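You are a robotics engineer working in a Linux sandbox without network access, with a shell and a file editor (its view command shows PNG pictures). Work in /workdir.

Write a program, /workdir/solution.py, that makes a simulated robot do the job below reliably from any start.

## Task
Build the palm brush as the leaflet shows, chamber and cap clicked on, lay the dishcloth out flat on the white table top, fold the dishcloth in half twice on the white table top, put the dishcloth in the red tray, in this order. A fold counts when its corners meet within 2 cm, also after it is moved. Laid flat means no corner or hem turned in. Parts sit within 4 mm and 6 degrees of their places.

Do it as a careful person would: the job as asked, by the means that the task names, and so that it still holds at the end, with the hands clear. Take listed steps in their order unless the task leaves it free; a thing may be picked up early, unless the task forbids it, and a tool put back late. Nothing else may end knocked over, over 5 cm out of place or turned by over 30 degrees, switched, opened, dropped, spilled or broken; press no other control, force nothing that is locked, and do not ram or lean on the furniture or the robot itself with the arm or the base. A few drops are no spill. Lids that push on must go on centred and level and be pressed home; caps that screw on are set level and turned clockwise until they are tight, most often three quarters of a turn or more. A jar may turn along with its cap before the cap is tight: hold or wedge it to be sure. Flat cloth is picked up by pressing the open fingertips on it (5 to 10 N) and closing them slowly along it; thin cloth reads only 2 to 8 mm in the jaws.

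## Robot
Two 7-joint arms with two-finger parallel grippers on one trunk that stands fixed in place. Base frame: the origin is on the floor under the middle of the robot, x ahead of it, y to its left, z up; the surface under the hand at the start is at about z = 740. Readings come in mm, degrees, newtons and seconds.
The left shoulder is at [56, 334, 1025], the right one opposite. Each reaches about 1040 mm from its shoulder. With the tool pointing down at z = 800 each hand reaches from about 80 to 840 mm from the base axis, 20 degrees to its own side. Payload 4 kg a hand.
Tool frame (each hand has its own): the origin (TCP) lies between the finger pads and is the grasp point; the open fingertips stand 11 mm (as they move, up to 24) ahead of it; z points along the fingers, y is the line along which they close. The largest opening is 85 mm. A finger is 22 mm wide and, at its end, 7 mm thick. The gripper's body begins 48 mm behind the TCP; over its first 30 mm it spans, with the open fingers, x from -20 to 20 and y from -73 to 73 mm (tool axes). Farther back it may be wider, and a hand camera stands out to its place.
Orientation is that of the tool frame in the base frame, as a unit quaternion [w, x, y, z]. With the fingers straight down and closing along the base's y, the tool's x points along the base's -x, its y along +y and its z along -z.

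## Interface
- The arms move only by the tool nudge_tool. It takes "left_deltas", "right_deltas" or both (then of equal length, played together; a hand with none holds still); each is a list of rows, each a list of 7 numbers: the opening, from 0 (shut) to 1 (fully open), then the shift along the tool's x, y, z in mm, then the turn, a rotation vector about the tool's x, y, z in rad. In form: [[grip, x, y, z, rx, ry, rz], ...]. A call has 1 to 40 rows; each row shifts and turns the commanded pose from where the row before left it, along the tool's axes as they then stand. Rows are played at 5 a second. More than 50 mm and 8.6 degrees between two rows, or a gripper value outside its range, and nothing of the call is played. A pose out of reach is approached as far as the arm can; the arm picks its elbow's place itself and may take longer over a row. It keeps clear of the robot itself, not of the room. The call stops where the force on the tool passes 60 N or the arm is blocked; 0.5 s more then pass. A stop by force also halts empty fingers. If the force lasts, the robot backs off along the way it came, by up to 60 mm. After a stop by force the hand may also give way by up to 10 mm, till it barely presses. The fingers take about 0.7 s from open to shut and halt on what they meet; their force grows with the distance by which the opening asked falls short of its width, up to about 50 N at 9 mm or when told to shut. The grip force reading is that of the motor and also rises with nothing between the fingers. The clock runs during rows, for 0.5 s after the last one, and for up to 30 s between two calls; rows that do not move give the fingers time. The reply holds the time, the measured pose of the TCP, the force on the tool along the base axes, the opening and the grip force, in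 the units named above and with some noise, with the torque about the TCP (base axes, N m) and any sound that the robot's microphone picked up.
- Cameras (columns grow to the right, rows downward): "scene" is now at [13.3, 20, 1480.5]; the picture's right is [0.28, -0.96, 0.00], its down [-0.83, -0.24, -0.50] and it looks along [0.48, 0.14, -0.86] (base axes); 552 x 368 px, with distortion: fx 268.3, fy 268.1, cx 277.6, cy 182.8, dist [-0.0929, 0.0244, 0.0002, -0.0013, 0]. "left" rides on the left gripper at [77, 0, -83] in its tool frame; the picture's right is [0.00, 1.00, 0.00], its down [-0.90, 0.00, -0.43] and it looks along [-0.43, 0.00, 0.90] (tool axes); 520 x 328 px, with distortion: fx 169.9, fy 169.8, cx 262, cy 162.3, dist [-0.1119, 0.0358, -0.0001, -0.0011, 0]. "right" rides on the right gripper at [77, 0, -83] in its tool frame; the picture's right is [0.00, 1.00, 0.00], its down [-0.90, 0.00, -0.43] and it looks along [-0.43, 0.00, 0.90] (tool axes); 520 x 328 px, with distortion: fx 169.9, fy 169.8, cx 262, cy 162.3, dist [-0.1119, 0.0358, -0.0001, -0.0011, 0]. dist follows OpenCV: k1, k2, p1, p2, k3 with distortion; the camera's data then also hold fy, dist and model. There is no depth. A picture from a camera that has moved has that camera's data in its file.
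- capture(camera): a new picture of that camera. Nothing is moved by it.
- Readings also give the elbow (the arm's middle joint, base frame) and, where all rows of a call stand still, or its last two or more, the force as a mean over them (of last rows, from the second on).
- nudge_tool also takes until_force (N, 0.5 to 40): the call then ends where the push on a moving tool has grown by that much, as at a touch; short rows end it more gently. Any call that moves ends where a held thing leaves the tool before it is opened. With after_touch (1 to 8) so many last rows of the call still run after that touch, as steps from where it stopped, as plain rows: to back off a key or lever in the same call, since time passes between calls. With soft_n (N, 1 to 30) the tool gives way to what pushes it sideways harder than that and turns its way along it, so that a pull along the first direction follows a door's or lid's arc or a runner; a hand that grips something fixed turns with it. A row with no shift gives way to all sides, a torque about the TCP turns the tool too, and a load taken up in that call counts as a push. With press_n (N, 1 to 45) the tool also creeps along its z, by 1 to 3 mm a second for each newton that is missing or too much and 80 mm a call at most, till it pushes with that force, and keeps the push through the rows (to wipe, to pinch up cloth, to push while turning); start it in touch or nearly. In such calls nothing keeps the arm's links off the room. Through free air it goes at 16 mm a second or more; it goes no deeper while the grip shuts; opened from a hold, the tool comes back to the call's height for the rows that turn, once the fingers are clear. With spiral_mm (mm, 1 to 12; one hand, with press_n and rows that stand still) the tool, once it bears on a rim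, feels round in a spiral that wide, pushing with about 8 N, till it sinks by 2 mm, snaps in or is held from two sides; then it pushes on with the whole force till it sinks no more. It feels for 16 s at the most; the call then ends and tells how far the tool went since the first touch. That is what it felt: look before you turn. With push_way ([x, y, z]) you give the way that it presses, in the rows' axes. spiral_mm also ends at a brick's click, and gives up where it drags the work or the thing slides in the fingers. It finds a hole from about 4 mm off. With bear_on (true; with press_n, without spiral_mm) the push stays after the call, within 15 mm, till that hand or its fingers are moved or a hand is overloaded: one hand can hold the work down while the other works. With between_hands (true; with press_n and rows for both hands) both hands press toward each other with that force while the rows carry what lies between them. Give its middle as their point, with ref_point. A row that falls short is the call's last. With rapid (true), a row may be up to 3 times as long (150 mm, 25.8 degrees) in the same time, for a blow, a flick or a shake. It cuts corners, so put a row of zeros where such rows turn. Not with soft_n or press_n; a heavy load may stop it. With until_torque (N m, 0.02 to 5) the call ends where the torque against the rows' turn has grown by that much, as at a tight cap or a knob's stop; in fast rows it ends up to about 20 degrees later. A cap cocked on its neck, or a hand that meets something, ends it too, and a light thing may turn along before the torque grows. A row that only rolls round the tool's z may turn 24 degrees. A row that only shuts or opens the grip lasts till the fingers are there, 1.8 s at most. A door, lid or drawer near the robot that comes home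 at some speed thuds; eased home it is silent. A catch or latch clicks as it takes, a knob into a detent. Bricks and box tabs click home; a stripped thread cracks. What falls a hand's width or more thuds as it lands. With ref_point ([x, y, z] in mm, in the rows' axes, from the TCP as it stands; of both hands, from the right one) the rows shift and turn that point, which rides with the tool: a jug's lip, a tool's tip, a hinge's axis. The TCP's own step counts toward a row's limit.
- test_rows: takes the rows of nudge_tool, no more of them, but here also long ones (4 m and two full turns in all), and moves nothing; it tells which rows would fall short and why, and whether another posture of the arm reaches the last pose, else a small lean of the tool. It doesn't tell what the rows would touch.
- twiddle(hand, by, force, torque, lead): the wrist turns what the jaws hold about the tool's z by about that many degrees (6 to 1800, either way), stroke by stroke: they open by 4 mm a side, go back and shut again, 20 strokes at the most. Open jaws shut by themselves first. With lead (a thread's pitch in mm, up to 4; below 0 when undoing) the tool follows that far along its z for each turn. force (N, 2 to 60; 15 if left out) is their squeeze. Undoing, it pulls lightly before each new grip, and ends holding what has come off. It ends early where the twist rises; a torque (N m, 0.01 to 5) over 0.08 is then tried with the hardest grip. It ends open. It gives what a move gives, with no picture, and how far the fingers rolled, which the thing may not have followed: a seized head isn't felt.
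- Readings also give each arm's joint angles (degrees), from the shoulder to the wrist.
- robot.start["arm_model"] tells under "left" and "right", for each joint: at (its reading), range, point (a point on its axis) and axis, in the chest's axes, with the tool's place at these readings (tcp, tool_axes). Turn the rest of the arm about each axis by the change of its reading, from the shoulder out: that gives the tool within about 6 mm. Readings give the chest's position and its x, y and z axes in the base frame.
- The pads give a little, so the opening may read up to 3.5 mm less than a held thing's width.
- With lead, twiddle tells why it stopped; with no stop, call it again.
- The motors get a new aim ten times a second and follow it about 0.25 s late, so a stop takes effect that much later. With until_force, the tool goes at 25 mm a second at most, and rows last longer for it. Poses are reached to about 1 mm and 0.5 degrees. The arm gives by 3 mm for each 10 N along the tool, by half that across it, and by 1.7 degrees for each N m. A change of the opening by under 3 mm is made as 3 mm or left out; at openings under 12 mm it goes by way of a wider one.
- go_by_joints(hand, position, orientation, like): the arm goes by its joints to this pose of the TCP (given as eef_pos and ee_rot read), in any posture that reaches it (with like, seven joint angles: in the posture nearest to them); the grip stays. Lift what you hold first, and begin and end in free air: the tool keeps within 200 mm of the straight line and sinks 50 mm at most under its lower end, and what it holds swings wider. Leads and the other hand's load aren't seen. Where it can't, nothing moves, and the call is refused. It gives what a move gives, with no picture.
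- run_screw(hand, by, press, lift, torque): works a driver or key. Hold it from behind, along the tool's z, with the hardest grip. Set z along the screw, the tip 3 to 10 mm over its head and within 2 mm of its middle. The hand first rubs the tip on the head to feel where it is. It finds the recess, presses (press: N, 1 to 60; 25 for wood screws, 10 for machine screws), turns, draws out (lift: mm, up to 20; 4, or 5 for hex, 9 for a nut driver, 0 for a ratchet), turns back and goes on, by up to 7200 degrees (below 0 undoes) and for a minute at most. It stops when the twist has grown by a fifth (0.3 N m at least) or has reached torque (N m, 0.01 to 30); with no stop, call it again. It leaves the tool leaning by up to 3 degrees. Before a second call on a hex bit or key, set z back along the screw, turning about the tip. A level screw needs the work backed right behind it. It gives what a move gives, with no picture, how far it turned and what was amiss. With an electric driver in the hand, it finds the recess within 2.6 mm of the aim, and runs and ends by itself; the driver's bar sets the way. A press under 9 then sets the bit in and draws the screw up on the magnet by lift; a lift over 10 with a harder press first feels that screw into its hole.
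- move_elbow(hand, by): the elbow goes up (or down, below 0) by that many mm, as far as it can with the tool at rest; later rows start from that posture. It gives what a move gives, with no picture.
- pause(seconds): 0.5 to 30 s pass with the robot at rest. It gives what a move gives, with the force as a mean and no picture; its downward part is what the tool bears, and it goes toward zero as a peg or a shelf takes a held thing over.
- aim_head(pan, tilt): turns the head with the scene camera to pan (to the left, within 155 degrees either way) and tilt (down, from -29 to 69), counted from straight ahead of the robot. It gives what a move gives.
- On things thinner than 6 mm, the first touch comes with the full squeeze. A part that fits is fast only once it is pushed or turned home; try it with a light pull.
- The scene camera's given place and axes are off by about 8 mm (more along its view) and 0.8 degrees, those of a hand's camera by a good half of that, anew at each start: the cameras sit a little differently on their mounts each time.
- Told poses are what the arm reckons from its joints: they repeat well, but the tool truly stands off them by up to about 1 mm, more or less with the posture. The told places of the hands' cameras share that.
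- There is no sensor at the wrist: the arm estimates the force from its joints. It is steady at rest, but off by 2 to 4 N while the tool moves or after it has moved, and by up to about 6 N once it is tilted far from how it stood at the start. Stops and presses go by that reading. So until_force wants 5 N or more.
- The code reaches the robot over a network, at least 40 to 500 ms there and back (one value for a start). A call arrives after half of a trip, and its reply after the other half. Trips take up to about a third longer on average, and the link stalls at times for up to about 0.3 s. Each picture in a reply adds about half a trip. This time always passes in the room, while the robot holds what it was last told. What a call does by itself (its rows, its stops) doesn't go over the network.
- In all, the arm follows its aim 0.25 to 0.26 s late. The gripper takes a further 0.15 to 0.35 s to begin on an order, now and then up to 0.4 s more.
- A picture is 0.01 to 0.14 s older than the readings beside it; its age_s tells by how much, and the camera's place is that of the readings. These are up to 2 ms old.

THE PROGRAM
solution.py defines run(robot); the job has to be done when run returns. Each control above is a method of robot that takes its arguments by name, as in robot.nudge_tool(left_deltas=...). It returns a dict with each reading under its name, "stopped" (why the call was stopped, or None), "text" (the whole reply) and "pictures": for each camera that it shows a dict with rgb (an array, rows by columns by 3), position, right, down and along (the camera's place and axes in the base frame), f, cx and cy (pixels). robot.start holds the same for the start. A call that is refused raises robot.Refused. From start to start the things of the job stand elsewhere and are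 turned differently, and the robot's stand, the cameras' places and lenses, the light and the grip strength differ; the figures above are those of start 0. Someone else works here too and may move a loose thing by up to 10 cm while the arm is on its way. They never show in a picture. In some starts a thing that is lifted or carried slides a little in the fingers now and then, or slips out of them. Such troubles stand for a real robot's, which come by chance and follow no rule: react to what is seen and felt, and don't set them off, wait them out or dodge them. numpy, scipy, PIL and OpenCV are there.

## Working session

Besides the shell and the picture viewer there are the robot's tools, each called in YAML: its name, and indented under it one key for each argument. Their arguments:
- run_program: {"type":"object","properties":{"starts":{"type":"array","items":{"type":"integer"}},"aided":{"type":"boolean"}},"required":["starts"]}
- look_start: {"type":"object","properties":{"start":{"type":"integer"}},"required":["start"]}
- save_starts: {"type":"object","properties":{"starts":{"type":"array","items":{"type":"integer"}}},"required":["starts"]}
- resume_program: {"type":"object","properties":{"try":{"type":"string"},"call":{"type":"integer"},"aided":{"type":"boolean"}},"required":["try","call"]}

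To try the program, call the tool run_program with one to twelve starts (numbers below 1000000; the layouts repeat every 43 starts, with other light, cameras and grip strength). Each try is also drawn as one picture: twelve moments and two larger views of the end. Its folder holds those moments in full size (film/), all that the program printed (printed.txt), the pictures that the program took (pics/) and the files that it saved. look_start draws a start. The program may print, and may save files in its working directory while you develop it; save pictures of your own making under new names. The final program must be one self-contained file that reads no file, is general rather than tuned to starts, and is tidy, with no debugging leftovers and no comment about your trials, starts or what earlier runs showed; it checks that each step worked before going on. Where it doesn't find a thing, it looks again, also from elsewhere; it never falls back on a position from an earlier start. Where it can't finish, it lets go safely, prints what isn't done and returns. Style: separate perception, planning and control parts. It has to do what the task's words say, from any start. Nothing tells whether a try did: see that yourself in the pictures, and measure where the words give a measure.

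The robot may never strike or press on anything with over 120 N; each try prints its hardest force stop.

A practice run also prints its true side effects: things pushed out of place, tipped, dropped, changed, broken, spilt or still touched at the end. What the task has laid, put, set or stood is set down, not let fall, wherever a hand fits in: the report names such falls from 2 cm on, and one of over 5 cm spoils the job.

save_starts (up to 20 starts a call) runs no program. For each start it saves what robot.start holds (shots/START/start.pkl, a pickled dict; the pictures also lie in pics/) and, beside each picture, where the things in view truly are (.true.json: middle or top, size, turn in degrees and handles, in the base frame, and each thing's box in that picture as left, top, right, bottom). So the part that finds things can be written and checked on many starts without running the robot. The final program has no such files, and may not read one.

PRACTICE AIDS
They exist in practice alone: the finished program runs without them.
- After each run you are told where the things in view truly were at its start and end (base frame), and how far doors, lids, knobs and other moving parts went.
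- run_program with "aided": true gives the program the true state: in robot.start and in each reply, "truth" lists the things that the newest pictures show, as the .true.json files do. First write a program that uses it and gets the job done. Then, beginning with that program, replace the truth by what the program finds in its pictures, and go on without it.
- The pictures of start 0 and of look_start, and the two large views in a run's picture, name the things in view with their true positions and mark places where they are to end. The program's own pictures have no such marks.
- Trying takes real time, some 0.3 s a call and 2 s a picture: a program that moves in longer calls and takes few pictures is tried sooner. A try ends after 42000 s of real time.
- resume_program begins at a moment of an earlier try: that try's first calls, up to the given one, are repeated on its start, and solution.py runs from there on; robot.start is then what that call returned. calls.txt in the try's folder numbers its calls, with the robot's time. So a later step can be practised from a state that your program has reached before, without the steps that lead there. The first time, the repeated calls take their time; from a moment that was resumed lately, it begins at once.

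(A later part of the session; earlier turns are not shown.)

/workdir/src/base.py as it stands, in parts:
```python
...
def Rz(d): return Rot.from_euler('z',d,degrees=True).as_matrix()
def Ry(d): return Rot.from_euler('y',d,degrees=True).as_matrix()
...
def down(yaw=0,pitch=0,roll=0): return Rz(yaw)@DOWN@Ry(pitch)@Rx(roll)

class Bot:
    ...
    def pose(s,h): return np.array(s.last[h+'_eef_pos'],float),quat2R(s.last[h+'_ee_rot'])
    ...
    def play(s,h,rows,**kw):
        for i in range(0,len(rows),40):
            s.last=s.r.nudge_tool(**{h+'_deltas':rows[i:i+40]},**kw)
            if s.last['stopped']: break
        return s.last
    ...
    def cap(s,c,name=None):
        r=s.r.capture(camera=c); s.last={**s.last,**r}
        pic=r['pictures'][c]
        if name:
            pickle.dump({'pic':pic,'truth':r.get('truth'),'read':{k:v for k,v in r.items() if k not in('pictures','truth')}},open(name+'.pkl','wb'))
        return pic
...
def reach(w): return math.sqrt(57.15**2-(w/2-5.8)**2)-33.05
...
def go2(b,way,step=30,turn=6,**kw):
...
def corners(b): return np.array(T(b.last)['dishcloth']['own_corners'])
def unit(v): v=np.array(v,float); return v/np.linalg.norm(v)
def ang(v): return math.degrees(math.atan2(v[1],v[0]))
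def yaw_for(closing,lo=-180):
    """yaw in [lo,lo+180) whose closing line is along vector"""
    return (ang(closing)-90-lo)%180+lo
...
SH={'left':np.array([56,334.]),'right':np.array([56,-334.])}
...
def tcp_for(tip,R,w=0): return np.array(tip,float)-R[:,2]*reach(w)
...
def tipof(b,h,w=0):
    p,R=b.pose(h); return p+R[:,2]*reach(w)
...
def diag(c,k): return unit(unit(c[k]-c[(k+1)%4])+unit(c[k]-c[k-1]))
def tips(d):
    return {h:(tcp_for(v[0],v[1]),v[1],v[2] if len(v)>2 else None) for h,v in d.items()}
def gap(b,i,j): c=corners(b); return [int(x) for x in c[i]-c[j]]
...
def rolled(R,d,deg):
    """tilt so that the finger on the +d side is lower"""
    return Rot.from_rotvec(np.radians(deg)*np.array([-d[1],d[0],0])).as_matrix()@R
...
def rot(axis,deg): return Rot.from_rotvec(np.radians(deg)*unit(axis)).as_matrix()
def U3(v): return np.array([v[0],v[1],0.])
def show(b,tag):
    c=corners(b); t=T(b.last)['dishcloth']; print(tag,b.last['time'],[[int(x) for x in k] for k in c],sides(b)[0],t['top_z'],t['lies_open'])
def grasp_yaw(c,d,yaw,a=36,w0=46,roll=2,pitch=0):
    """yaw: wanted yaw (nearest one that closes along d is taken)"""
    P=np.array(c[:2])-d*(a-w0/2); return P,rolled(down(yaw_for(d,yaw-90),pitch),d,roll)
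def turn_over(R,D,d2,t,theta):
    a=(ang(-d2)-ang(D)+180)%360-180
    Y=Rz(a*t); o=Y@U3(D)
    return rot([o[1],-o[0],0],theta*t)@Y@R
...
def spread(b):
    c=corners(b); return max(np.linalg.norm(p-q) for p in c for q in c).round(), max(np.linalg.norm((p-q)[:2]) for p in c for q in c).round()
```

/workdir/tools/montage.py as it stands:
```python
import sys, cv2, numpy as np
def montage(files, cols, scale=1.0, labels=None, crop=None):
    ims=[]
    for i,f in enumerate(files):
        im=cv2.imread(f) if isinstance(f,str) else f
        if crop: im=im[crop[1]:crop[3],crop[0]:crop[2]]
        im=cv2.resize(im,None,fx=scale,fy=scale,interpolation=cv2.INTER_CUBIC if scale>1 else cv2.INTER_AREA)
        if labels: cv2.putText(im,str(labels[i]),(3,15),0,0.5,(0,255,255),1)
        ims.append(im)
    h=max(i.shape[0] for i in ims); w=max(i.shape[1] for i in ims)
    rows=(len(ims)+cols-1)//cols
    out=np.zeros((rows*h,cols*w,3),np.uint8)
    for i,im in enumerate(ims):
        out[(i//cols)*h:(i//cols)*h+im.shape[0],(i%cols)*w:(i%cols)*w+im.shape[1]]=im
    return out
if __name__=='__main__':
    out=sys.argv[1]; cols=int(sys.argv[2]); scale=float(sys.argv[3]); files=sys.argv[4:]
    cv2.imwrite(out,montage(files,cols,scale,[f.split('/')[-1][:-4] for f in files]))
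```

View /workdir/v/a.png

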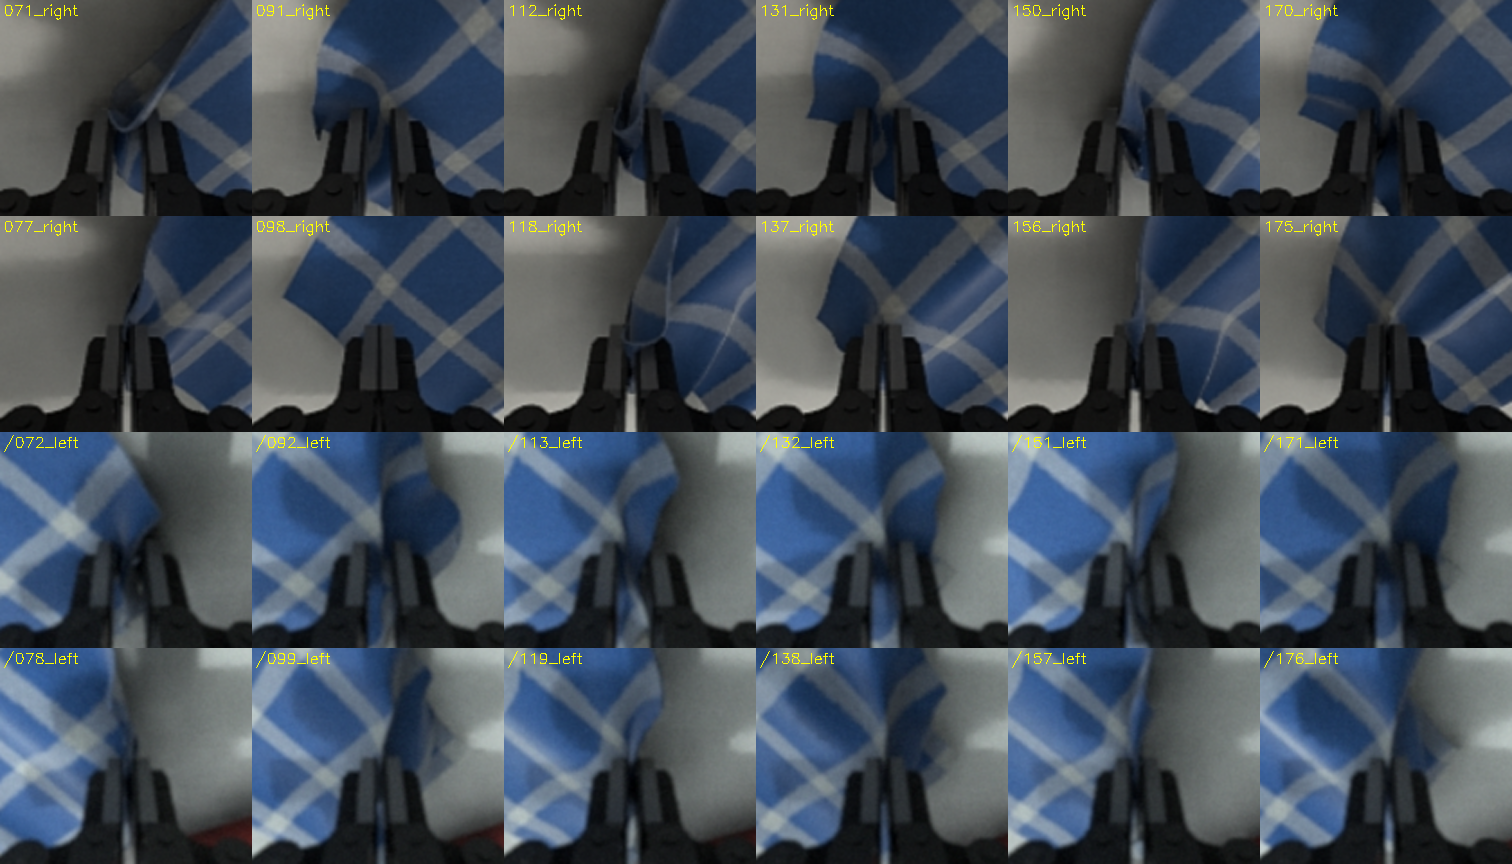

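```bash
cd /workdir
cat >> src/base.py <<'EOF'
def pinch7(b,G,w0,f=10,wend=9,z0=748):
    go2(b,{h:(tcp_for([*G[h][0],z0],G[h][1],w0),G[h][1],w0/85) for h in G})
    ws=[w0]*4+[w for w in np.arange(w0-7,wend+4,-7)]+[wend]
    b.last=b.r.nudge_tool(**{h+'_deltas':[[float(w)/85,0,0,0,0,0,0] for w in ws] for h in G},press_n=f)
    s={h:f"tip{tipof(b,h,7)[2]:.1f} w{b.last[h+'_grip_width']}" for h in G}
    b.last=b.r.nudge_tool(**{h+'_deltas':[[wend/85,0,0,-.3*f,0,0,0]] for h in G})
    b.last=b.r.nudge_tool(**{h+'_deltas':[[0,0,0,0,0,0,0]] for h in G})
    for h in G: b.grip[h]=0; s[h]+=f" > w{b.last[h+'_grip_width']} f{b.last[h+'_grasp_force']}"
    for k in range(2):
        W=[h for h in G if b.last[h+'_grasp_force']<25]
        if not W: break
        b.last=b.r.nudge_tool(**{h+'_deltas':[[(b.last[h+'_grip_width']+3.5)/85,0,0,0,0,0,0]] for h in W})
        for h in W: s[h]+=f" (w{b.last[h+'_grip_width']} f{b.last[h+'_grasp_force']})"
        b.last=b.r.nudge_tool(**{h+'_deltas':[[0,0,0,0,0,0,0]] for h in W})
        for h in W: s[h]+=f" > w{b.last[h+'_grip_width']} f{b.last[h+'_grasp_force']}"
    return s
def pitched(P,R,toward,deg):
    """lean the wrist toward a horizontal direction about the closing axis; keep touching corner at P"""
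    x=R[:,0]; s=1 if x[:2]@toward>0 else -1
    S=R@Ry(-s*deg)
    return P-unit(x[:2])*s*min(9,deg*1.5),S
EOF
cat > src/exp22.py <<'EOF'
TH={'left':35,'right':35}; PITCH={'left':12,'right':6}
def run(robot):
    b=Bot(robot); b.cap('scene'); H=('left','right')
    c=corners(b)[:,:2]; A=(c[0]+c[3])/2; B=(c[1]+c[2])/2; u=unit(A-B); n=np.array([u[1],-u[0]])
    C={'left':B,'right':B+n*146}; TG={'left':A,'right':A+n*146}
    D={'left':unit(-u-n),'right':unit(-u+n)}; D2={'left':unit(u-n),'right':unit(u+n)}
    G={h:grasp_yaw(C[h],D[h],{'left':-45,'right':-135}[h],38,48,2.5) for h in H}
    G={h:pitched(*G[h],u,PITCH[h]) for h in H}
    go2(b,{h:(b.pose(h)[0]+[0,0,50],None,None) for h in H})
    go2(b,tips({'right':([*G['right'][0],820],G['right'][1],48/85)}),turn=8)
    go2(b,tips({'left':([*G['left'][0],820],G['left'][1],48/85)}),turn=8); b.cap('scene')
    print(b.last['text'][:600])
    print(pinch7(b,G,48)); show(b,'pinched'); b.cap('left'); b.cap('right')
    P0={h:tipof(b,h)[:2] for h in H}
    P1={h:TG[h]-u*26+(n if h=='left' else -n)*12 for h in H}
    way=[]
    for t,z in ((0.04,20),(0.2,65),(0.4,95),(0.6,95),(0.8,65),(0.95,28),(1,15)):
        way.append(tips({h:([*(P0[h]+(P1[h]-P0[h])*t),741+z],turn_over(G[h][1],D[h],D2[h],t,TH[h])) for h in H}))
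    go2(b,way[:4],step=15); show(b,'mid'); b.cap('scene')
    go2(b,way[4:],step=15); show(b,'end'); b.cap('scene')
    go2(b,{h:(None,None,24/85) for h in H}); show(b,'open')
    go2(b,{h:(b.pose(h)[0]+U3(D2[h])*40+[0,0,10],None,None) for h in H},step=8); show(b,'out')
    go2(b,{h:(b.pose(h)[0]+[0,0,80],None,None) for h in H}); 
    go2(b,{'left':([400,250,1000],down(0),None)},turn=8,step=45); go2(b,{'right':([*(A+n*70-u*70),880],down(-90),.5)},turn=8)
    show(b,'up'); print(spread(b))
    b.cap('right')
EOF
cat src/base.py src/exp22.py > solution.py
```

```text
(no output)
```

resume_program:
  try: "025_start40"
  call: 46
  aided: true

```text
start 40: the program ran to its end; ended at 143 s after 23 calls; force stops 0; side effects: none; picture: runs/028_start40/film.png
truly, at the start (base frame, mm): drip dish middle [612.0, 316.0, 756.0], turned -161.0 degrees; drain grid middle [578.0, 12.0, 748.0], turned -63.0 degrees; bristle head middle [674.0, 144.0, 758.0], turned -109.0 degrees; soap chamber middle [594.0, 148.0, 759.0], turned -110.0 degrees; push cap middle [485.0, 209.0, 750.0], turned -12.0 degrees; dishcloth middle [545.0, -224.0, 758.0], its own corners [[465.0, -197.0, 742.0], [527.0, -297.0, 741.0], [671.0, -293.0, 744.0], [565.0, -74.0, 741.0]], 40% lying open; white table top top [610.0, 150.0, 740.0], turned 90.0 degrees; set tray top [363.0, 21.0, 744.0], turned -106.0 degrees; sandal soap middle [455.0, 315.0, 749.0], turned -81.0 degrees; rose soap middle [370.0, 315.0, 749.0], turned -95.0 degrees; sampler box right back ear middle [511.0, 414.0, 741.0], turned to 0.0 degrees (shut 90.0, open 0.0); sampler box right side middle [422.0, 414.0, 741.0], turned to -0.0 degrees (shut 90.0, open 0.0); sampler box right lid wing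 middle [598.0, 425.0, 741.0], turned to 0.0 degrees (shut 90.0, open 0.0); sampler box right front ear middle [332.0, 414.0, 741.0], turned to -0.0 degrees (shut 90.0, open 0.0); red tray middle [363.0, 21.0, 754.0], turned -106.0 degrees; sampler box back wall middle [512.0, 520.0, 741.0], turned to -0.0 degrees (shut 90.0, open 0.0)
truly, at the end (base frame, mm): drip dish middle [612.0, 316.0, 756.0], turned -161.0 degrees; drain grid middle [578.0, 12.0, 748.0], turned -63.0 degrees; bristle head middle [674.0, 144.0, 758.0], turned -109.0 degrees; soap chamber middle [594.0, 148.0, 759.0], turned -110.0 degrees; push cap middle [485.0, 209.0, 750.0], turned -12.0 degrees; dishcloth middle [414.0, -176.0, 747.0], its own corners [[365.0, -105.0, 741.0], [379.0, -134.0, 771.0], [350.0, -133.0, 776.0], [357.0, -117.0, 750.0]], 26% lying open; white table top top [610.0, 150.0, 740.0], turned 90.0 degrees; set tray top [332.0, 54.0, 744.0], turned -108.0 degrees; rose soap middle [370.0, 315.0, 749.0], turned -95.0 degrees; sandal soap middle [455.0, 315.0, 749.0], turned -81.0 degrees; red tray middle [332.0, 54.0, 754.0], turned -108.0 degrees; sampler box right side middle [422.0, 414.0, 741.0], turned to -0.0 degrees (shut 90.0, open 0.0); sampler box right front ear middle [332.0, 414.0, 741.0], turned to -0.0 degrees (shut 90.0, open 0.0); sampler box right back ear middle [511.0, 414.0, 741.0], turned to 0.0 degrees (shut 90.0, open 0.0); sampler box right lid wing middle [598.0, 425.0, 741.0], turned to 0.0 degrees (shut 90.0, open 0.0); sampler box middle [422.0, 520.0, 741.0], turned -90.0 degrees
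truly, parts that move: sampler box right back ear turns from 90 (shut) to 0 (open) degrees: 0 at the start, 0 to 0 on the way, 0 at the end; sampler box right side turns from 90 (shut) to 0 (open) degrees: -0 at the start, -0 to -0 on the way, -0 at the end; sampler box right lid wing turns from 90 (shut) to 0 (open) degrees: 0 at the start, 0 to 0 on the way, 0 at the end; sampler box right front ear turns from 90 (shut) to 0 (open) degrees: -0 at the start, -0 to -0 on the way, -0 at the end; sampler box back wall turns from 90 (shut) to 0 (open) degrees: -0 at the start, -0 to -0 on the way, -0 at the end; sampler box front wall turns from 90 (shut) to 0 (open) degrees: -0 at the start, -0 to -0 on the way, -0 at the end
  ! 103.8 ['left hand out of reach, approached as far as the arm can: row 12 (row 12: joint 4 at its end (1 is at the shoulder); short by 10.0 mm and 3.0 degrees)']
taken
{'left': 'tip743.1 w10.0 > w3.6 f17.9 (w6.8 f0.7) > w3.2 f42.6', 'right': 'tip742.8 w8.0 > w2.4 f36.6'}
pinched 119.7 [[350, -120, 741], [379, -391, 740], [366, -392, 741], [344, -134, 751]] [272, 13, 259, 18] 759.0 0.49
mid 124.3 [[350, -110, 741], [362, -253, 818], [347, -253, 822], [343, -123, 751]] [162, 15, 148, 17] 841.0 0.3
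end 128.5 [[350, -109, 741], [362, -149, 754], [347, -152, 756], [343, -123, 751]] [43, 15, 29, 18] 775.0 0.26
open 130.4 [[365, -105, 741], [380, -137, 769], [359, -151, 770], [357, -117, 751]] [45, 25, 39, 17] 770.0 0.26
out 133.3 [[365, -105, 741], [379, -134, 771], [350, -133, 776], [357, -117, 750]] [44, 29, 31, 17] 776.0 0.26
up 142.9 [[365, -105, 741], [379, -134, 771], [350, -133, 776], [357, -117, 750]] [44, 29, 31, 17] 776.0 0.26
(np.float64(47.0), np.float64(32.0))
```

```bash
cd /workdir && python tools/montage.py v/a.png 3 1.1 $(ls runs/028_start40/pics/*.png | tail -6); tail -4 runs/028_start40/calls.txt
```

```text
66 134.6 s nudge_tool
67 138.2 s nudge_tool
68 142.9 s nudge_tool
69 143.1 s capture
```

View /workdir/v/a.png

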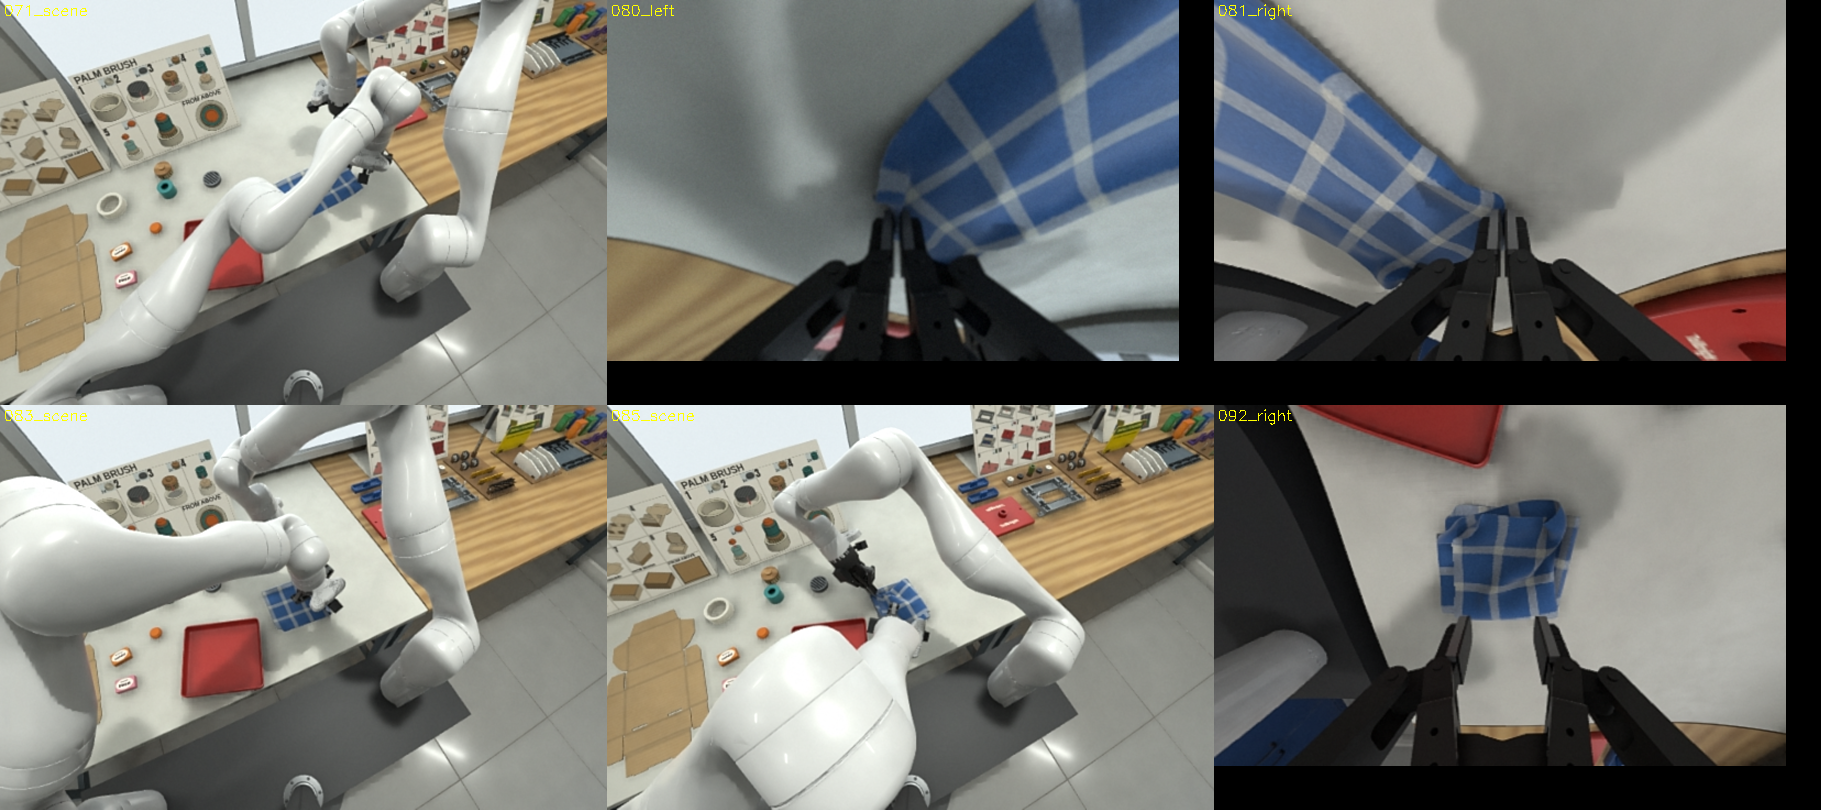

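```bash
cd /workdir
cat >> src/base.py <<'EOF'
def sweep(b,h,corner,d,yaw,zs=744.5,inset=72,w1=70,roll=-3,f=5):
    R=rolled(down(yaw_for(d,yaw-90)),d,roll); P=np.array(corner[:2])-d*inset
    go2(b,tips({h:([*P,800],R,0)}),turn=8,step=45)
    go2(b,tips({h:([*P,zs+3],R,0)}),step=15)
    ws=[0,0,0]+list(np.linspace(0,w1,9)[1:]); rr=[]; wp=0
    for w in ws:
        rr.append([float(w)/85,0,float(np.sign(R[:2,1]@d)*(w-wp)/2),float(reach(wp)-reach(w)),0,0,0]); wp=w
    b.play(h,rr,press_n=f); b.grip[h]=w1/85
    return R
def dab(b,h,xy,R,zs=744.5,f=12):
    go2(b,{h:(b.pose(h)[0]*[1,1,0]+[0,0,810],None,None)})
    go2(b,tips({h:([*xy,785],R,0)}))
    go2(b,tips({h:([*xy,zs+3],R,0)}),step=10)
    b.play(h,[[0]*7]*4,press_n=f)
    go2(b,{h:(b.pose(h)[0]+[0,0,40],None,None)})
EOF
cat > src/exp23.py <<'EOF'
def side(b,at):
    R=down(-90)@Ry(0); R=rot([1,0,0],0)@R
    go2(b,{'right':([at[0]+10,at[1]-10,835],down(0),.9)},turn=8,step=45); b.cap('right')
def run(robot):
    b=Bot(robot); b.cap('scene'); h='right'
    c=corners(b)[:,:2]; A=(c[0]+c[3])/2; u=unit([-0.02,1]); n=np.array([u[1],-u[0]])
    side(b,A+n*70-u*40)
    d=unit(u-n); R=sweep(b,h,A,d,-45); show(b,'swept'); b.cap(h)
    go2(b,{h:(b.pose(h)[0]+[0,0,50],None,None)}); show(b,'up')
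    dab(b,h,A-d*20,R); show(b,'dab')
    d=unit(u+n); R=sweep(b,h,A+n*140,d,-135); show(b,'swept2'); b.cap(h)
    dab(b,h,A+n*140-d*20,R); show(b,'dab2'); print(spread(b))
    side(b,A+n*70-u*40)
    go2(b,{'right':([*(A+n*70-u*70),880],down(-90),.5)},turn=8); b.cap(h)
EOF
cat src/base.py src/exp23.py > solution.py
```

```text
(no output)
```

resume_program:
  try: "028_start40"
  call: 68
  aided: true

```text
start 40: the program ran to its end; ended at 187 s after 26 calls; force stops 0; side effects: none; picture: runs/029_start40/film.png
truly, at the start (base frame, mm): drip dish middle [612.0, 316.0, 756.0], turned -161.0 degrees; drain grid middle [578.0, 12.0, 748.0], turned -63.0 degrees; bristle head middle [674.0, 144.0, 758.0], turned -109.0 degrees; soap chamber middle [594.0, 148.0, 759.0], turned -110.0 degrees; push cap middle [485.0, 209.0, 750.0], turned -12.0 degrees; dishcloth middle [545.0, -224.0, 758.0], its own corners [[465.0, -197.0, 742.0], [527.0, -297.0, 741.0], [671.0, -293.0, 744.0], [565.0, -74.0, 741.0]], 40% lying open; white table top top [610.0, 150.0, 740.0], turned 90.0 degrees; set tray top [363.0, 21.0, 744.0], turned -106.0 degrees; sandal soap middle [455.0, 315.0, 749.0], turned -81.0 degrees; rose soap middle [370.0, 315.0, 749.0], turned -95.0 degrees; sampler box right back ear middle [511.0, 414.0, 741.0], turned to 0.0 degrees (shut 90.0, open 0.0); sampler box right side middle [422.0, 414.0, 741.0], turned to -0.0 degrees (shut 90.0, open 0.0); sampler box right lid wing middle [598.0, 425.0, 741.0], turned to 0.0 degrees (shut 90.0, open 0.0); sampler box right front ear middle [332.0, 414.0, 741.0], turned to -0.0 degrees (shut 90.0, open 0.0); red tray middle [363.0, 21.0, 754.0], turned -106.0 degrees; sampler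 box back wall middle [512.0, 520.0, 741.0], turned to -0.0 degrees (shut 90.0, open 0.0)
truly, at the end (base frame, mm): drip dish middle [612.0, 316.0, 756.0], turned -161.0 degrees; drain grid middle [578.0, 12.0, 748.0], turned -63.0 degrees; bristle head middle [674.0, 144.0, 758.0], turned -109.0 degrees; soap chamber middle [594.0, 148.0, 759.0], turned -110.0 degrees; push cap middle [485.0, 209.0, 750.0], turned -12.0 degrees; dishcloth middle [415.0, -144.0, 746.0], its own corners [[353.0, -90.0, 741.0], [356.0, -121.0, 773.0], [328.0, -92.0, 758.0], [343.0, -100.0, 751.0]], 27% lying open; white table top top [610.0, 150.0, 740.0], turned 90.0 degrees; set tray top [332.0, 54.0, 744.0], turned -108.0 degrees; rose soap middle [370.0, 315.0, 749.0], turned -95.0 degrees; sandal soap middle [455.0, 315.0, 749.0], turned -81.0 degrees; red tray middle [332.0, 54.0, 754.0], turned -108.0 degrees; sampler box right side middle [422.0, 414.0, 741.0], turned to -0.0 degrees (shut 90.0, open 0.0); sampler box right front ear middle [332.0, 414.0, 741.0], turned to -0.0 degrees (shut 90.0, open 0.0); sampler box right back ear middle [511.0, 414.0, 741.0], turned to 0.0 degrees (shut 90.0, open 0.0); sampler box right lid wing middle [598.0, 425.0, 741.0], turned to 0.0 degrees (shut 90.0, open 0.0); sampler box middle [422.0, 520.0, 741.0], turned -90.0 degrees
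truly, parts that move: sampler box right back ear turns from 90 (shut) to 0 (open) degrees: 0 at the start, 0 to 0 on the way, 0 at the end; sampler box right side turns from 90 (shut) to 0 (open) degrees: -0 at the start, -0 to -0 on the way, -0 at the end; sampler box right lid wing turns from 90 (shut) to 0 (open) degrees: 0 at the start, 0 to 0 on the way, 0 at the end; sampler box right front ear turns from 90 (shut) to 0 (open) degrees: -0 at the start, -0 to -0 on the way, -0 at the end; sampler box back wall turns from 90 (shut) to 0 (open) degrees: -0 at the start, -0 to -0 on the way, -0 at the end
swept 155.5 [[343, -88, 741], [341, -111, 771], [321, -87, 750], [333, -98, 751]] [37, 37, 16, 17] 771.0 0.27
up 157.0 [[342, -87, 741], [335, -116, 775], [318, -86, 758], [332, -96, 751]] [45, 38, 18, 16] 775.0 0.28
dab 163.5 [[342, -87, 741], [337, -118, 774], [318, -86, 758], [331, -96, 751]] [45, 40, 17, 17] 774.0 0.27
swept2 171.1 [[350, -90, 741], [354, -121, 773], [326, -93, 758], [341, -101, 751]] [44, 42, 18, 17] 773.0 0.26
dab2 178.3 [[353, -90, 741], [356, -121, 773], [328, -92, 758], [343, -100, 751]] [44, 43, 18, 17] 773.0 0.27
(np.float64(45.0), np.float64(40.0))
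  ! 186.1 ['right hand out of reach, approached as far as the arm can: row 7 (row 7: joint 6, 7 at its end (1 is at the shoulder); short by 4.0 mm and 7.0 degrees)']
```

```bash
cd /workdir && python tools/montage.py v/a.png 3 1.1 $(ls runs/029_start40/pics/*.png | tail -5); tail -4 runs/029_start40/calls.txt
```

```text
91 182.6 s nudge_tool
92 182.9 s capture
93 186.1 s nudge_tool
94 186.3 s capture
```

View /workdir/v/a.png

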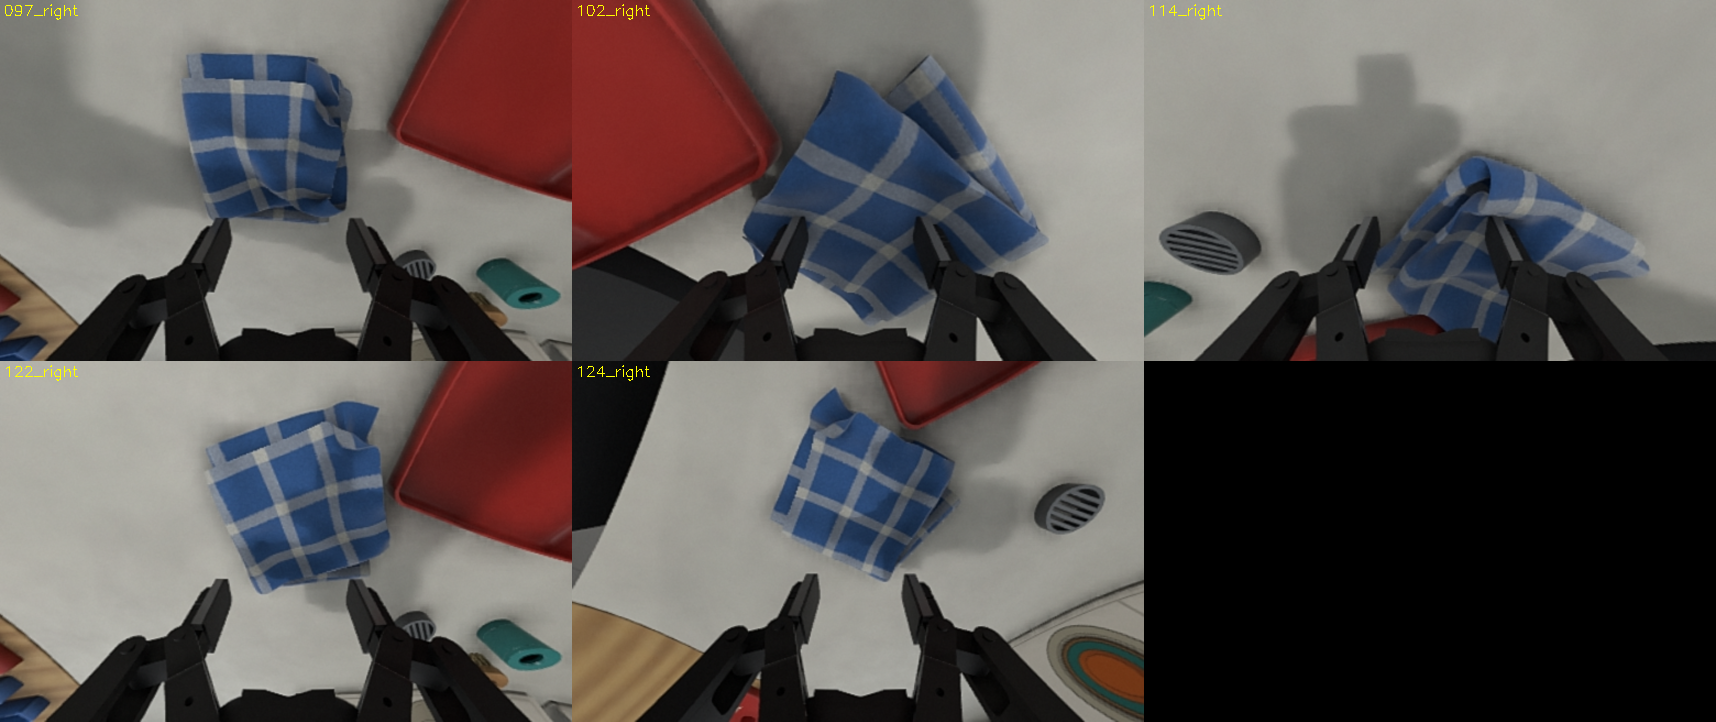

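```bash
cd /workdir
cat > src/exp24.py <<'EOF'
def run(robot):
    b=Bot(robot); b.cap('scene')
    K={'right':2,'left':3}; TO={'right':1,'left':0}; sg={'left':1,'right':-1}
    c=corners(b)[:,:2]
    D={h:diag(c,K[h]) for h in K}
    G={h:grasp_yaw(c[K[h]],D[h],{'right':-135,'left':-45}[h],34,44) for h in K}
    go2(b,tips({h:([*G[h][0],790],G[h][1],44/85) for h in K}),turn=8)
    print(pinch7(b,G,44,8,7)); show(b,'pinched')
    R={'right':down(-135),'left':down(-45)}; yc=-290; s=268; X=540
    def W(x,z): return tips({h:([x,yc+sg[h]*s/2,z],R[h]) for h in K})
    go2(b,[W(600,800),W(480,940),W(X-10,1045)],step=30); show(b,'hang')
    go2(b,[W(X+30,1040)],step=15); show(b,'hang'); b.cap('scene')
    go2(b,[W(X,1018),W(X-40,1000)],step=12); show(b,'touch')
    go2(b,[W(X-185,868)],step=15); show(b,'half'); b.cap('scene'); b.cap('left'); b.cap('right')
    c=corners(b)[:,:2]; u=unit(c[0]-c[1]); u=np.array([u[1],-u[0]]); v=unit(c[0]-c[1]); m=(c[0]+c[1])/2
    def V(t,z): return tips({h:([*(m+u*t+v*sg[h]*s/2),z],R[h]) for h in K})
    go2(b,[V(-130,855),V(-60,795)],step=15); show(b,'over'); b.cap('left'); b.cap('right')
    go2(b,[V(-25,762),V(-10,747)],step=12); show(b,'end')
    go2(b,{h:(None,None,32/85) for h in K}); show(b,'open')
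    go2(b,V(-10,785)); show(b,'up'); print(gap(b,2,1),gap(b,3,0))
    go2(b,tips({h:([*(m+u*-14+v*sg[h]*132),785],R[h],0) for h in K}))
    go2(b,tips({h:([*(m+u*-14+v*sg[h]*132),746],R[h],0) for h in K}),step=8)
    b.last=robot.nudge_tool(**{h+'_deltas':[[0]*7]*4 for h in K},press_n=15)
    go2(b,V(-10,810)); show(b,'pressed'); print(gap(b,2,1),gap(b,3,0))
    b.cap('scene'); b.cap('left'); b.cap('right')
EOF
cat src/base.py src/exp24.py > solution.py
```

```text
(no output)
```

resume_program:
  try: "020_start40"
  call: 31
  aided: true

```text
start 40: the program ran to its end; ended at 100 s after 27 calls; force stops 0; side effects: none; picture: runs/030_start40/film.png
truly, at the start (base frame, mm): drip dish middle [612.0, 316.0, 756.0], turned -161.0 degrees; drain grid middle [578.0, 12.0, 748.0], turned -63.0 degrees; bristle head middle [674.0, 144.0, 758.0], turned -109.0 degrees; soap chamber middle [594.0, 148.0, 759.0], turned -110.0 degrees; push cap middle [485.0, 209.0, 750.0], turned -12.0 degrees; dishcloth middle [545.0, -224.0, 758.0], its own corners [[465.0, -197.0, 742.0], [527.0, -297.0, 741.0], [671.0, -293.0, 744.0], [565.0, -74.0, 741.0]], 40% lying open; white table top top [610.0, 150.0, 740.0], turned 90.0 degrees; set tray top [363.0, 21.0, 744.0], turned -106.0 degrees; sandal soap middle [455.0, 315.0, 749.0], turned -81.0 degrees; rose soap middle [370.0, 315.0, 749.0], turned -95.0 degrees; sampler box right back ear middle [511.0, 414.0, 741.0], turned to 0.0 degrees (shut 90.0, open 0.0); sampler box right side middle [422.0, 414.0, 741.0], turned to -0.0 degrees (shut 90.0, open 0.0); sampler box right lid wing middle [598.0, 425.0, 741.0], turned to 0.0 degrees (shut 90.0, open 0.0); sampler box right front ear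 middle [332.0, 414.0, 741.0], turned to -0.0 degrees (shut 90.0, open 0.0); red tray middle [363.0, 21.0, 754.0], turned -106.0 degrees; sampler box back wall middle [512.0, 520.0, 741.0], turned to -0.0 degrees (shut 90.0, open 0.0)
truly, at the end (base frame, mm): drip dish middle [612.0, 316.0, 756.0], turned -161.0 degrees; drain grid middle [578.0, 12.0, 748.0], turned -63.0 degrees; bristle head middle [674.0, 144.0, 758.0], turned -109.0 degrees; soap chamber middle [594.0, 148.0, 759.0], turned -110.0 degrees; push cap middle [485.0, 209.0, 750.0], turned -12.0 degrees; dishcloth middle [440.0, -289.0, 742.0], its own corners [[518.0, -144.0, 742.0], [502.0, -438.0, 741.0], [500.0, -437.0, 748.0], [507.0, -156.0, 743.0]], 52% lying open; white table top top [610.0, 150.0, 740.0], turned 90.0 degrees; set tray top [363.0, 21.0, 744.0], turned -106.0 degrees; red tray middle [363.0, 21.0, 754.0], turned -106.0 degrees; sweeper cover middle [580.0, -680.0, 757.0], turned -90.0 degrees; dust pan middle [705.0, -680.0, 756.0], turned -90.0 degrees; dust pan middle [775.0, -680.0, 756.0], turned -90.0 degrees; brush leaflet middle [852.0, 65.0, 873.0], turned -88.0 degrees
truly, parts that move: sampler box right back ear turns from 90 (shut) to 0 (open) degrees: 0 at the start, 0 to 0 on the way, 0 at the end; sampler box right side turns from 90 (shut) to 0 (open) degrees: -0 at the start, -0 to -0 on the way, -0 at the end; sampler box right lid wing turns from 90 (shut) to 0 (open) degrees: 0 at the start, 0 to 0 on the way, 0 at the end; sampler box right front ear turns from 90 (shut) to 0 (open) degrees: -0 at the start, -0 to -0 on the way, -0 at the end; sampler box back wall turns from 90 (shut) to 0 (open) degrees: -0 at the start, -0 to -0 on the way,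 -0 at the end
{'right': 'tip741.8 w6.8 > w2.0 f39.5', 'left': 'tip741.2 w7.1 > w2.0 f36.3'}
pinched 70.6 [[347, -110, 741], [364, -402, 741], [631, -381, 757], [621, -114, 742]] [292, 268, 267, 274] 757.0 0.98
  ! 76.0 ['left hand out of reach, approached as far as the arm can: row 13 (row 13: joint 4, 7 at its end (1 is at the shoulder); short by 10.0 mm and 0.0 degrees)']
hang 76.0 [[510, -152, 744], [500, -443, 753], [516, -424, 1032], [516, -160, 1005]] [291, 280, 265, 261] 1032.0 0.15
  ! 77.3 ['left hand out of reach, approached as far as the arm can: row 1 (row 1: joint 4, 7 at its end (1 is at the shoulder); short by 12.0 mm and 0.0 degrees)']
hang 77.3 [[514, -155, 744], [508, -445, 756], [526, -424, 1036], [517, -159, 1006]] [290, 281, 266, 262] 1036.0 0.13
  ! 78.8 ['left hand out of reach, approached as far as the arm can: row 1 (row 1: joint 4, 6, 7 at its end (1 is at the shoulder); short by 9.0 mm and 0.0 degrees)']
touch 78.8 [[508, -154, 744], [513, -445, 756], [531, -424, 1035], [519, -159, 1006]] [291, 280, 266, 262] 1035.0 0.13
half 82.8 [[503, -146, 744], [494, -438, 741], [354, -426, 883], [358, -159, 869]] [292, 199, 267, 191] 883.0 0.54
over 86.4 [[504, -145, 744], [493, -438, 741], [435, -425, 809], [445, -159, 795]] [293, 90, 266, 79] 809.0 0.51
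end 89.2 [[518, -144, 744], [503, -440, 741], [484, -427, 762], [495, -160, 747]] [296, 31, 267, 28] 762.0 0.5
open 91.6 [[518, -144, 742], [501, -438, 741], [496, -433, 758], [506, -156, 743]] [294, 18, 277, 17] 758.0 0.52
up 92.7 [[518, -144, 742], [501, -438, 741], [498, -435, 755], [506, -156, 743]] [294, 14, 279, 17] 755.0 0.52
[-3, 3, 14] [-12, -12, 1]
pressed 98.8 [[518, -144, 742], [502, -438, 741], [500, -437, 748], [507, -156, 743]] [294, 7, 281, 16] 752.0 0.52
[-2, 1, 7] [-11, -12, 1]
```

```bash
cd /workdir && python tools/montage.py v/a.png 3 1.0 $(ls runs/030_start40/pics/*.png | tail -9); tail -4 runs/030_start40/calls.txt
```

```text
55 98.8 s nudge_tool
56 99.0 s capture
57 99.4 s capture
58 99.7 s capture
```

View /workdir/v/a.png

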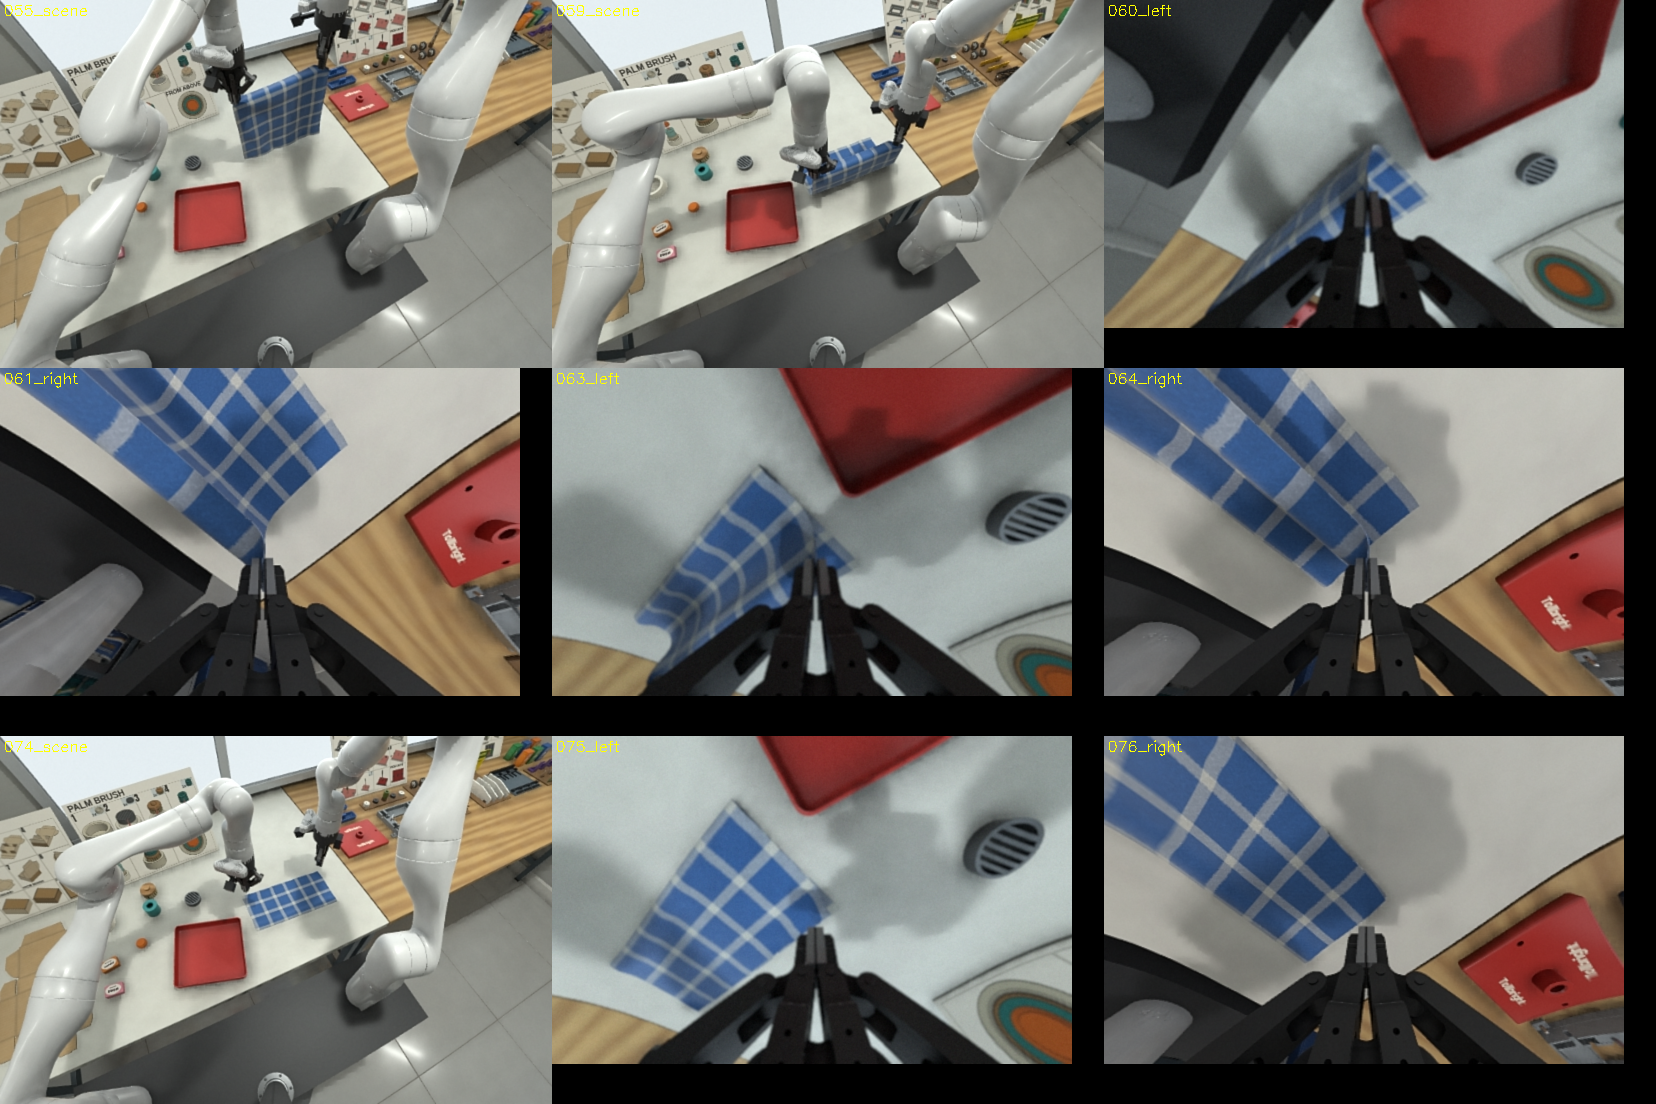

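```bash
cd /workdir
cat >> src/base.py <<'EOF'
def leanto(h,tip,R,lim=715):
    """tilt R toward own shoulder until the wrist is in reach"""
    s=np.array([*SH[h],1025.]); v=unit(np.array(tip[:2])-s[:2])
    for a in range(0,60,2):
        S=rot([v[1],-v[0],0],a)@R
        if np.linalg.norm(np.array(tip)-333*S[:,2]-s)<=lim: break
    return S
EOF
cat > src/exp25.py <<'EOF'
def run(robot):
    b=Bot(robot); b.cap('scene'); H=('left','right'); sg={'left':1,'right':-1}
    c=corners(b)[:,:2]; A=(c[0]+c[3])/2; B=(c[1]+c[2])/2; u=unit(A-B); v=np.array([-u[1],u[0]])
    C={'right':A,'left':A+v*143}
    D={h:unit(u+v*sg[h]) for h in H}
    G={h:grasp_yaw(C[h],D[h],{'left':45,'right':-225}[h],36,46,2.5) for h in H}
    G={h:pitched(*G[h],-u,8) for h in H}
    go2(b,{h:(b.pose(h)[0]+[0,0,50],None,None) for h in H})
    go2(b,tips({'left':([*G['left'][0],820],G['left'][1],46/85)}),turn=8)
    go2(b,tips({'right':([*G['right'][0],820],G['right'][1],46/85)}),turn=8); b.cap('scene')
    print(pinch7(b,G,46)); show(b,'pinched'); b.cap('left'); b.cap('right')
    P={h:tipof(b,h)[:2] for h in H}; s=np.linalg.norm(P['left']-P['right']); print('s',s); s=max(s,112); m0=(P['left']+P['right'])/2; a0=ang(u)
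    def W(m,z,a):
        vv=Rz(a)[:2,1]; out={}
        for h in H:
            p=[*(m+vv*sg[h]*s/2),z]; out[h]=(p,leanto(h,p,Rz(a-a0)@G[h][1]))
        return tips(out)
    X=np.array([500.,-240]); e=np.array([1.,0])
    go2(b,[W(m0-u*15,800,a0),W(m0-u*80,930,a0),W(X-e*30,1030,a0-20),W(X+e*20,1030,0)],step=25); show(b,'hang'); b.cap('scene')
    go2(b,[W(X,1010,0),W(X-e*40,992,0)],step=12); show(b,'touch')
    go2(b,[W(X-e*175,876,0)],step=15); show(b,'half'); b.cap('scene'); b.cap('left'); b.cap('right')
    c=corners(b)[:,:2]; B=(c[1]+c[2])/2
    def V(t,z): return W(B+[t,12+s/2],z,0)
    go2(b,[V(-120,872),V(-65,835)],step=15); show(b,'over'); b.cap('left'); b.cap('right')
    go2(b,[V(-28,785),V(-16,751)],step=12); show(b,'end')
    go2(b,{h:(None,None,32/85) for h in H}); show(b,'open')
    go2(b,V(-16,790)); show(b,'up'); print(spread(b))
    go2(b,{h:(None,None,0) for h in H})
    go2(b,V(-16,749),step=8)
    b.last=robot.nudge_tool(**{h+'_deltas':[[0]*7]*4 for h in H},press_n=15)
    go2(b,V(-16,810)); show(b,'pressed'); print(spread(b))
    b.cap('scene'); b.cap('left'); b.cap('right')
EOF
cat src/base.py src/exp25.py > solution.py
```

```text
(no output)
```

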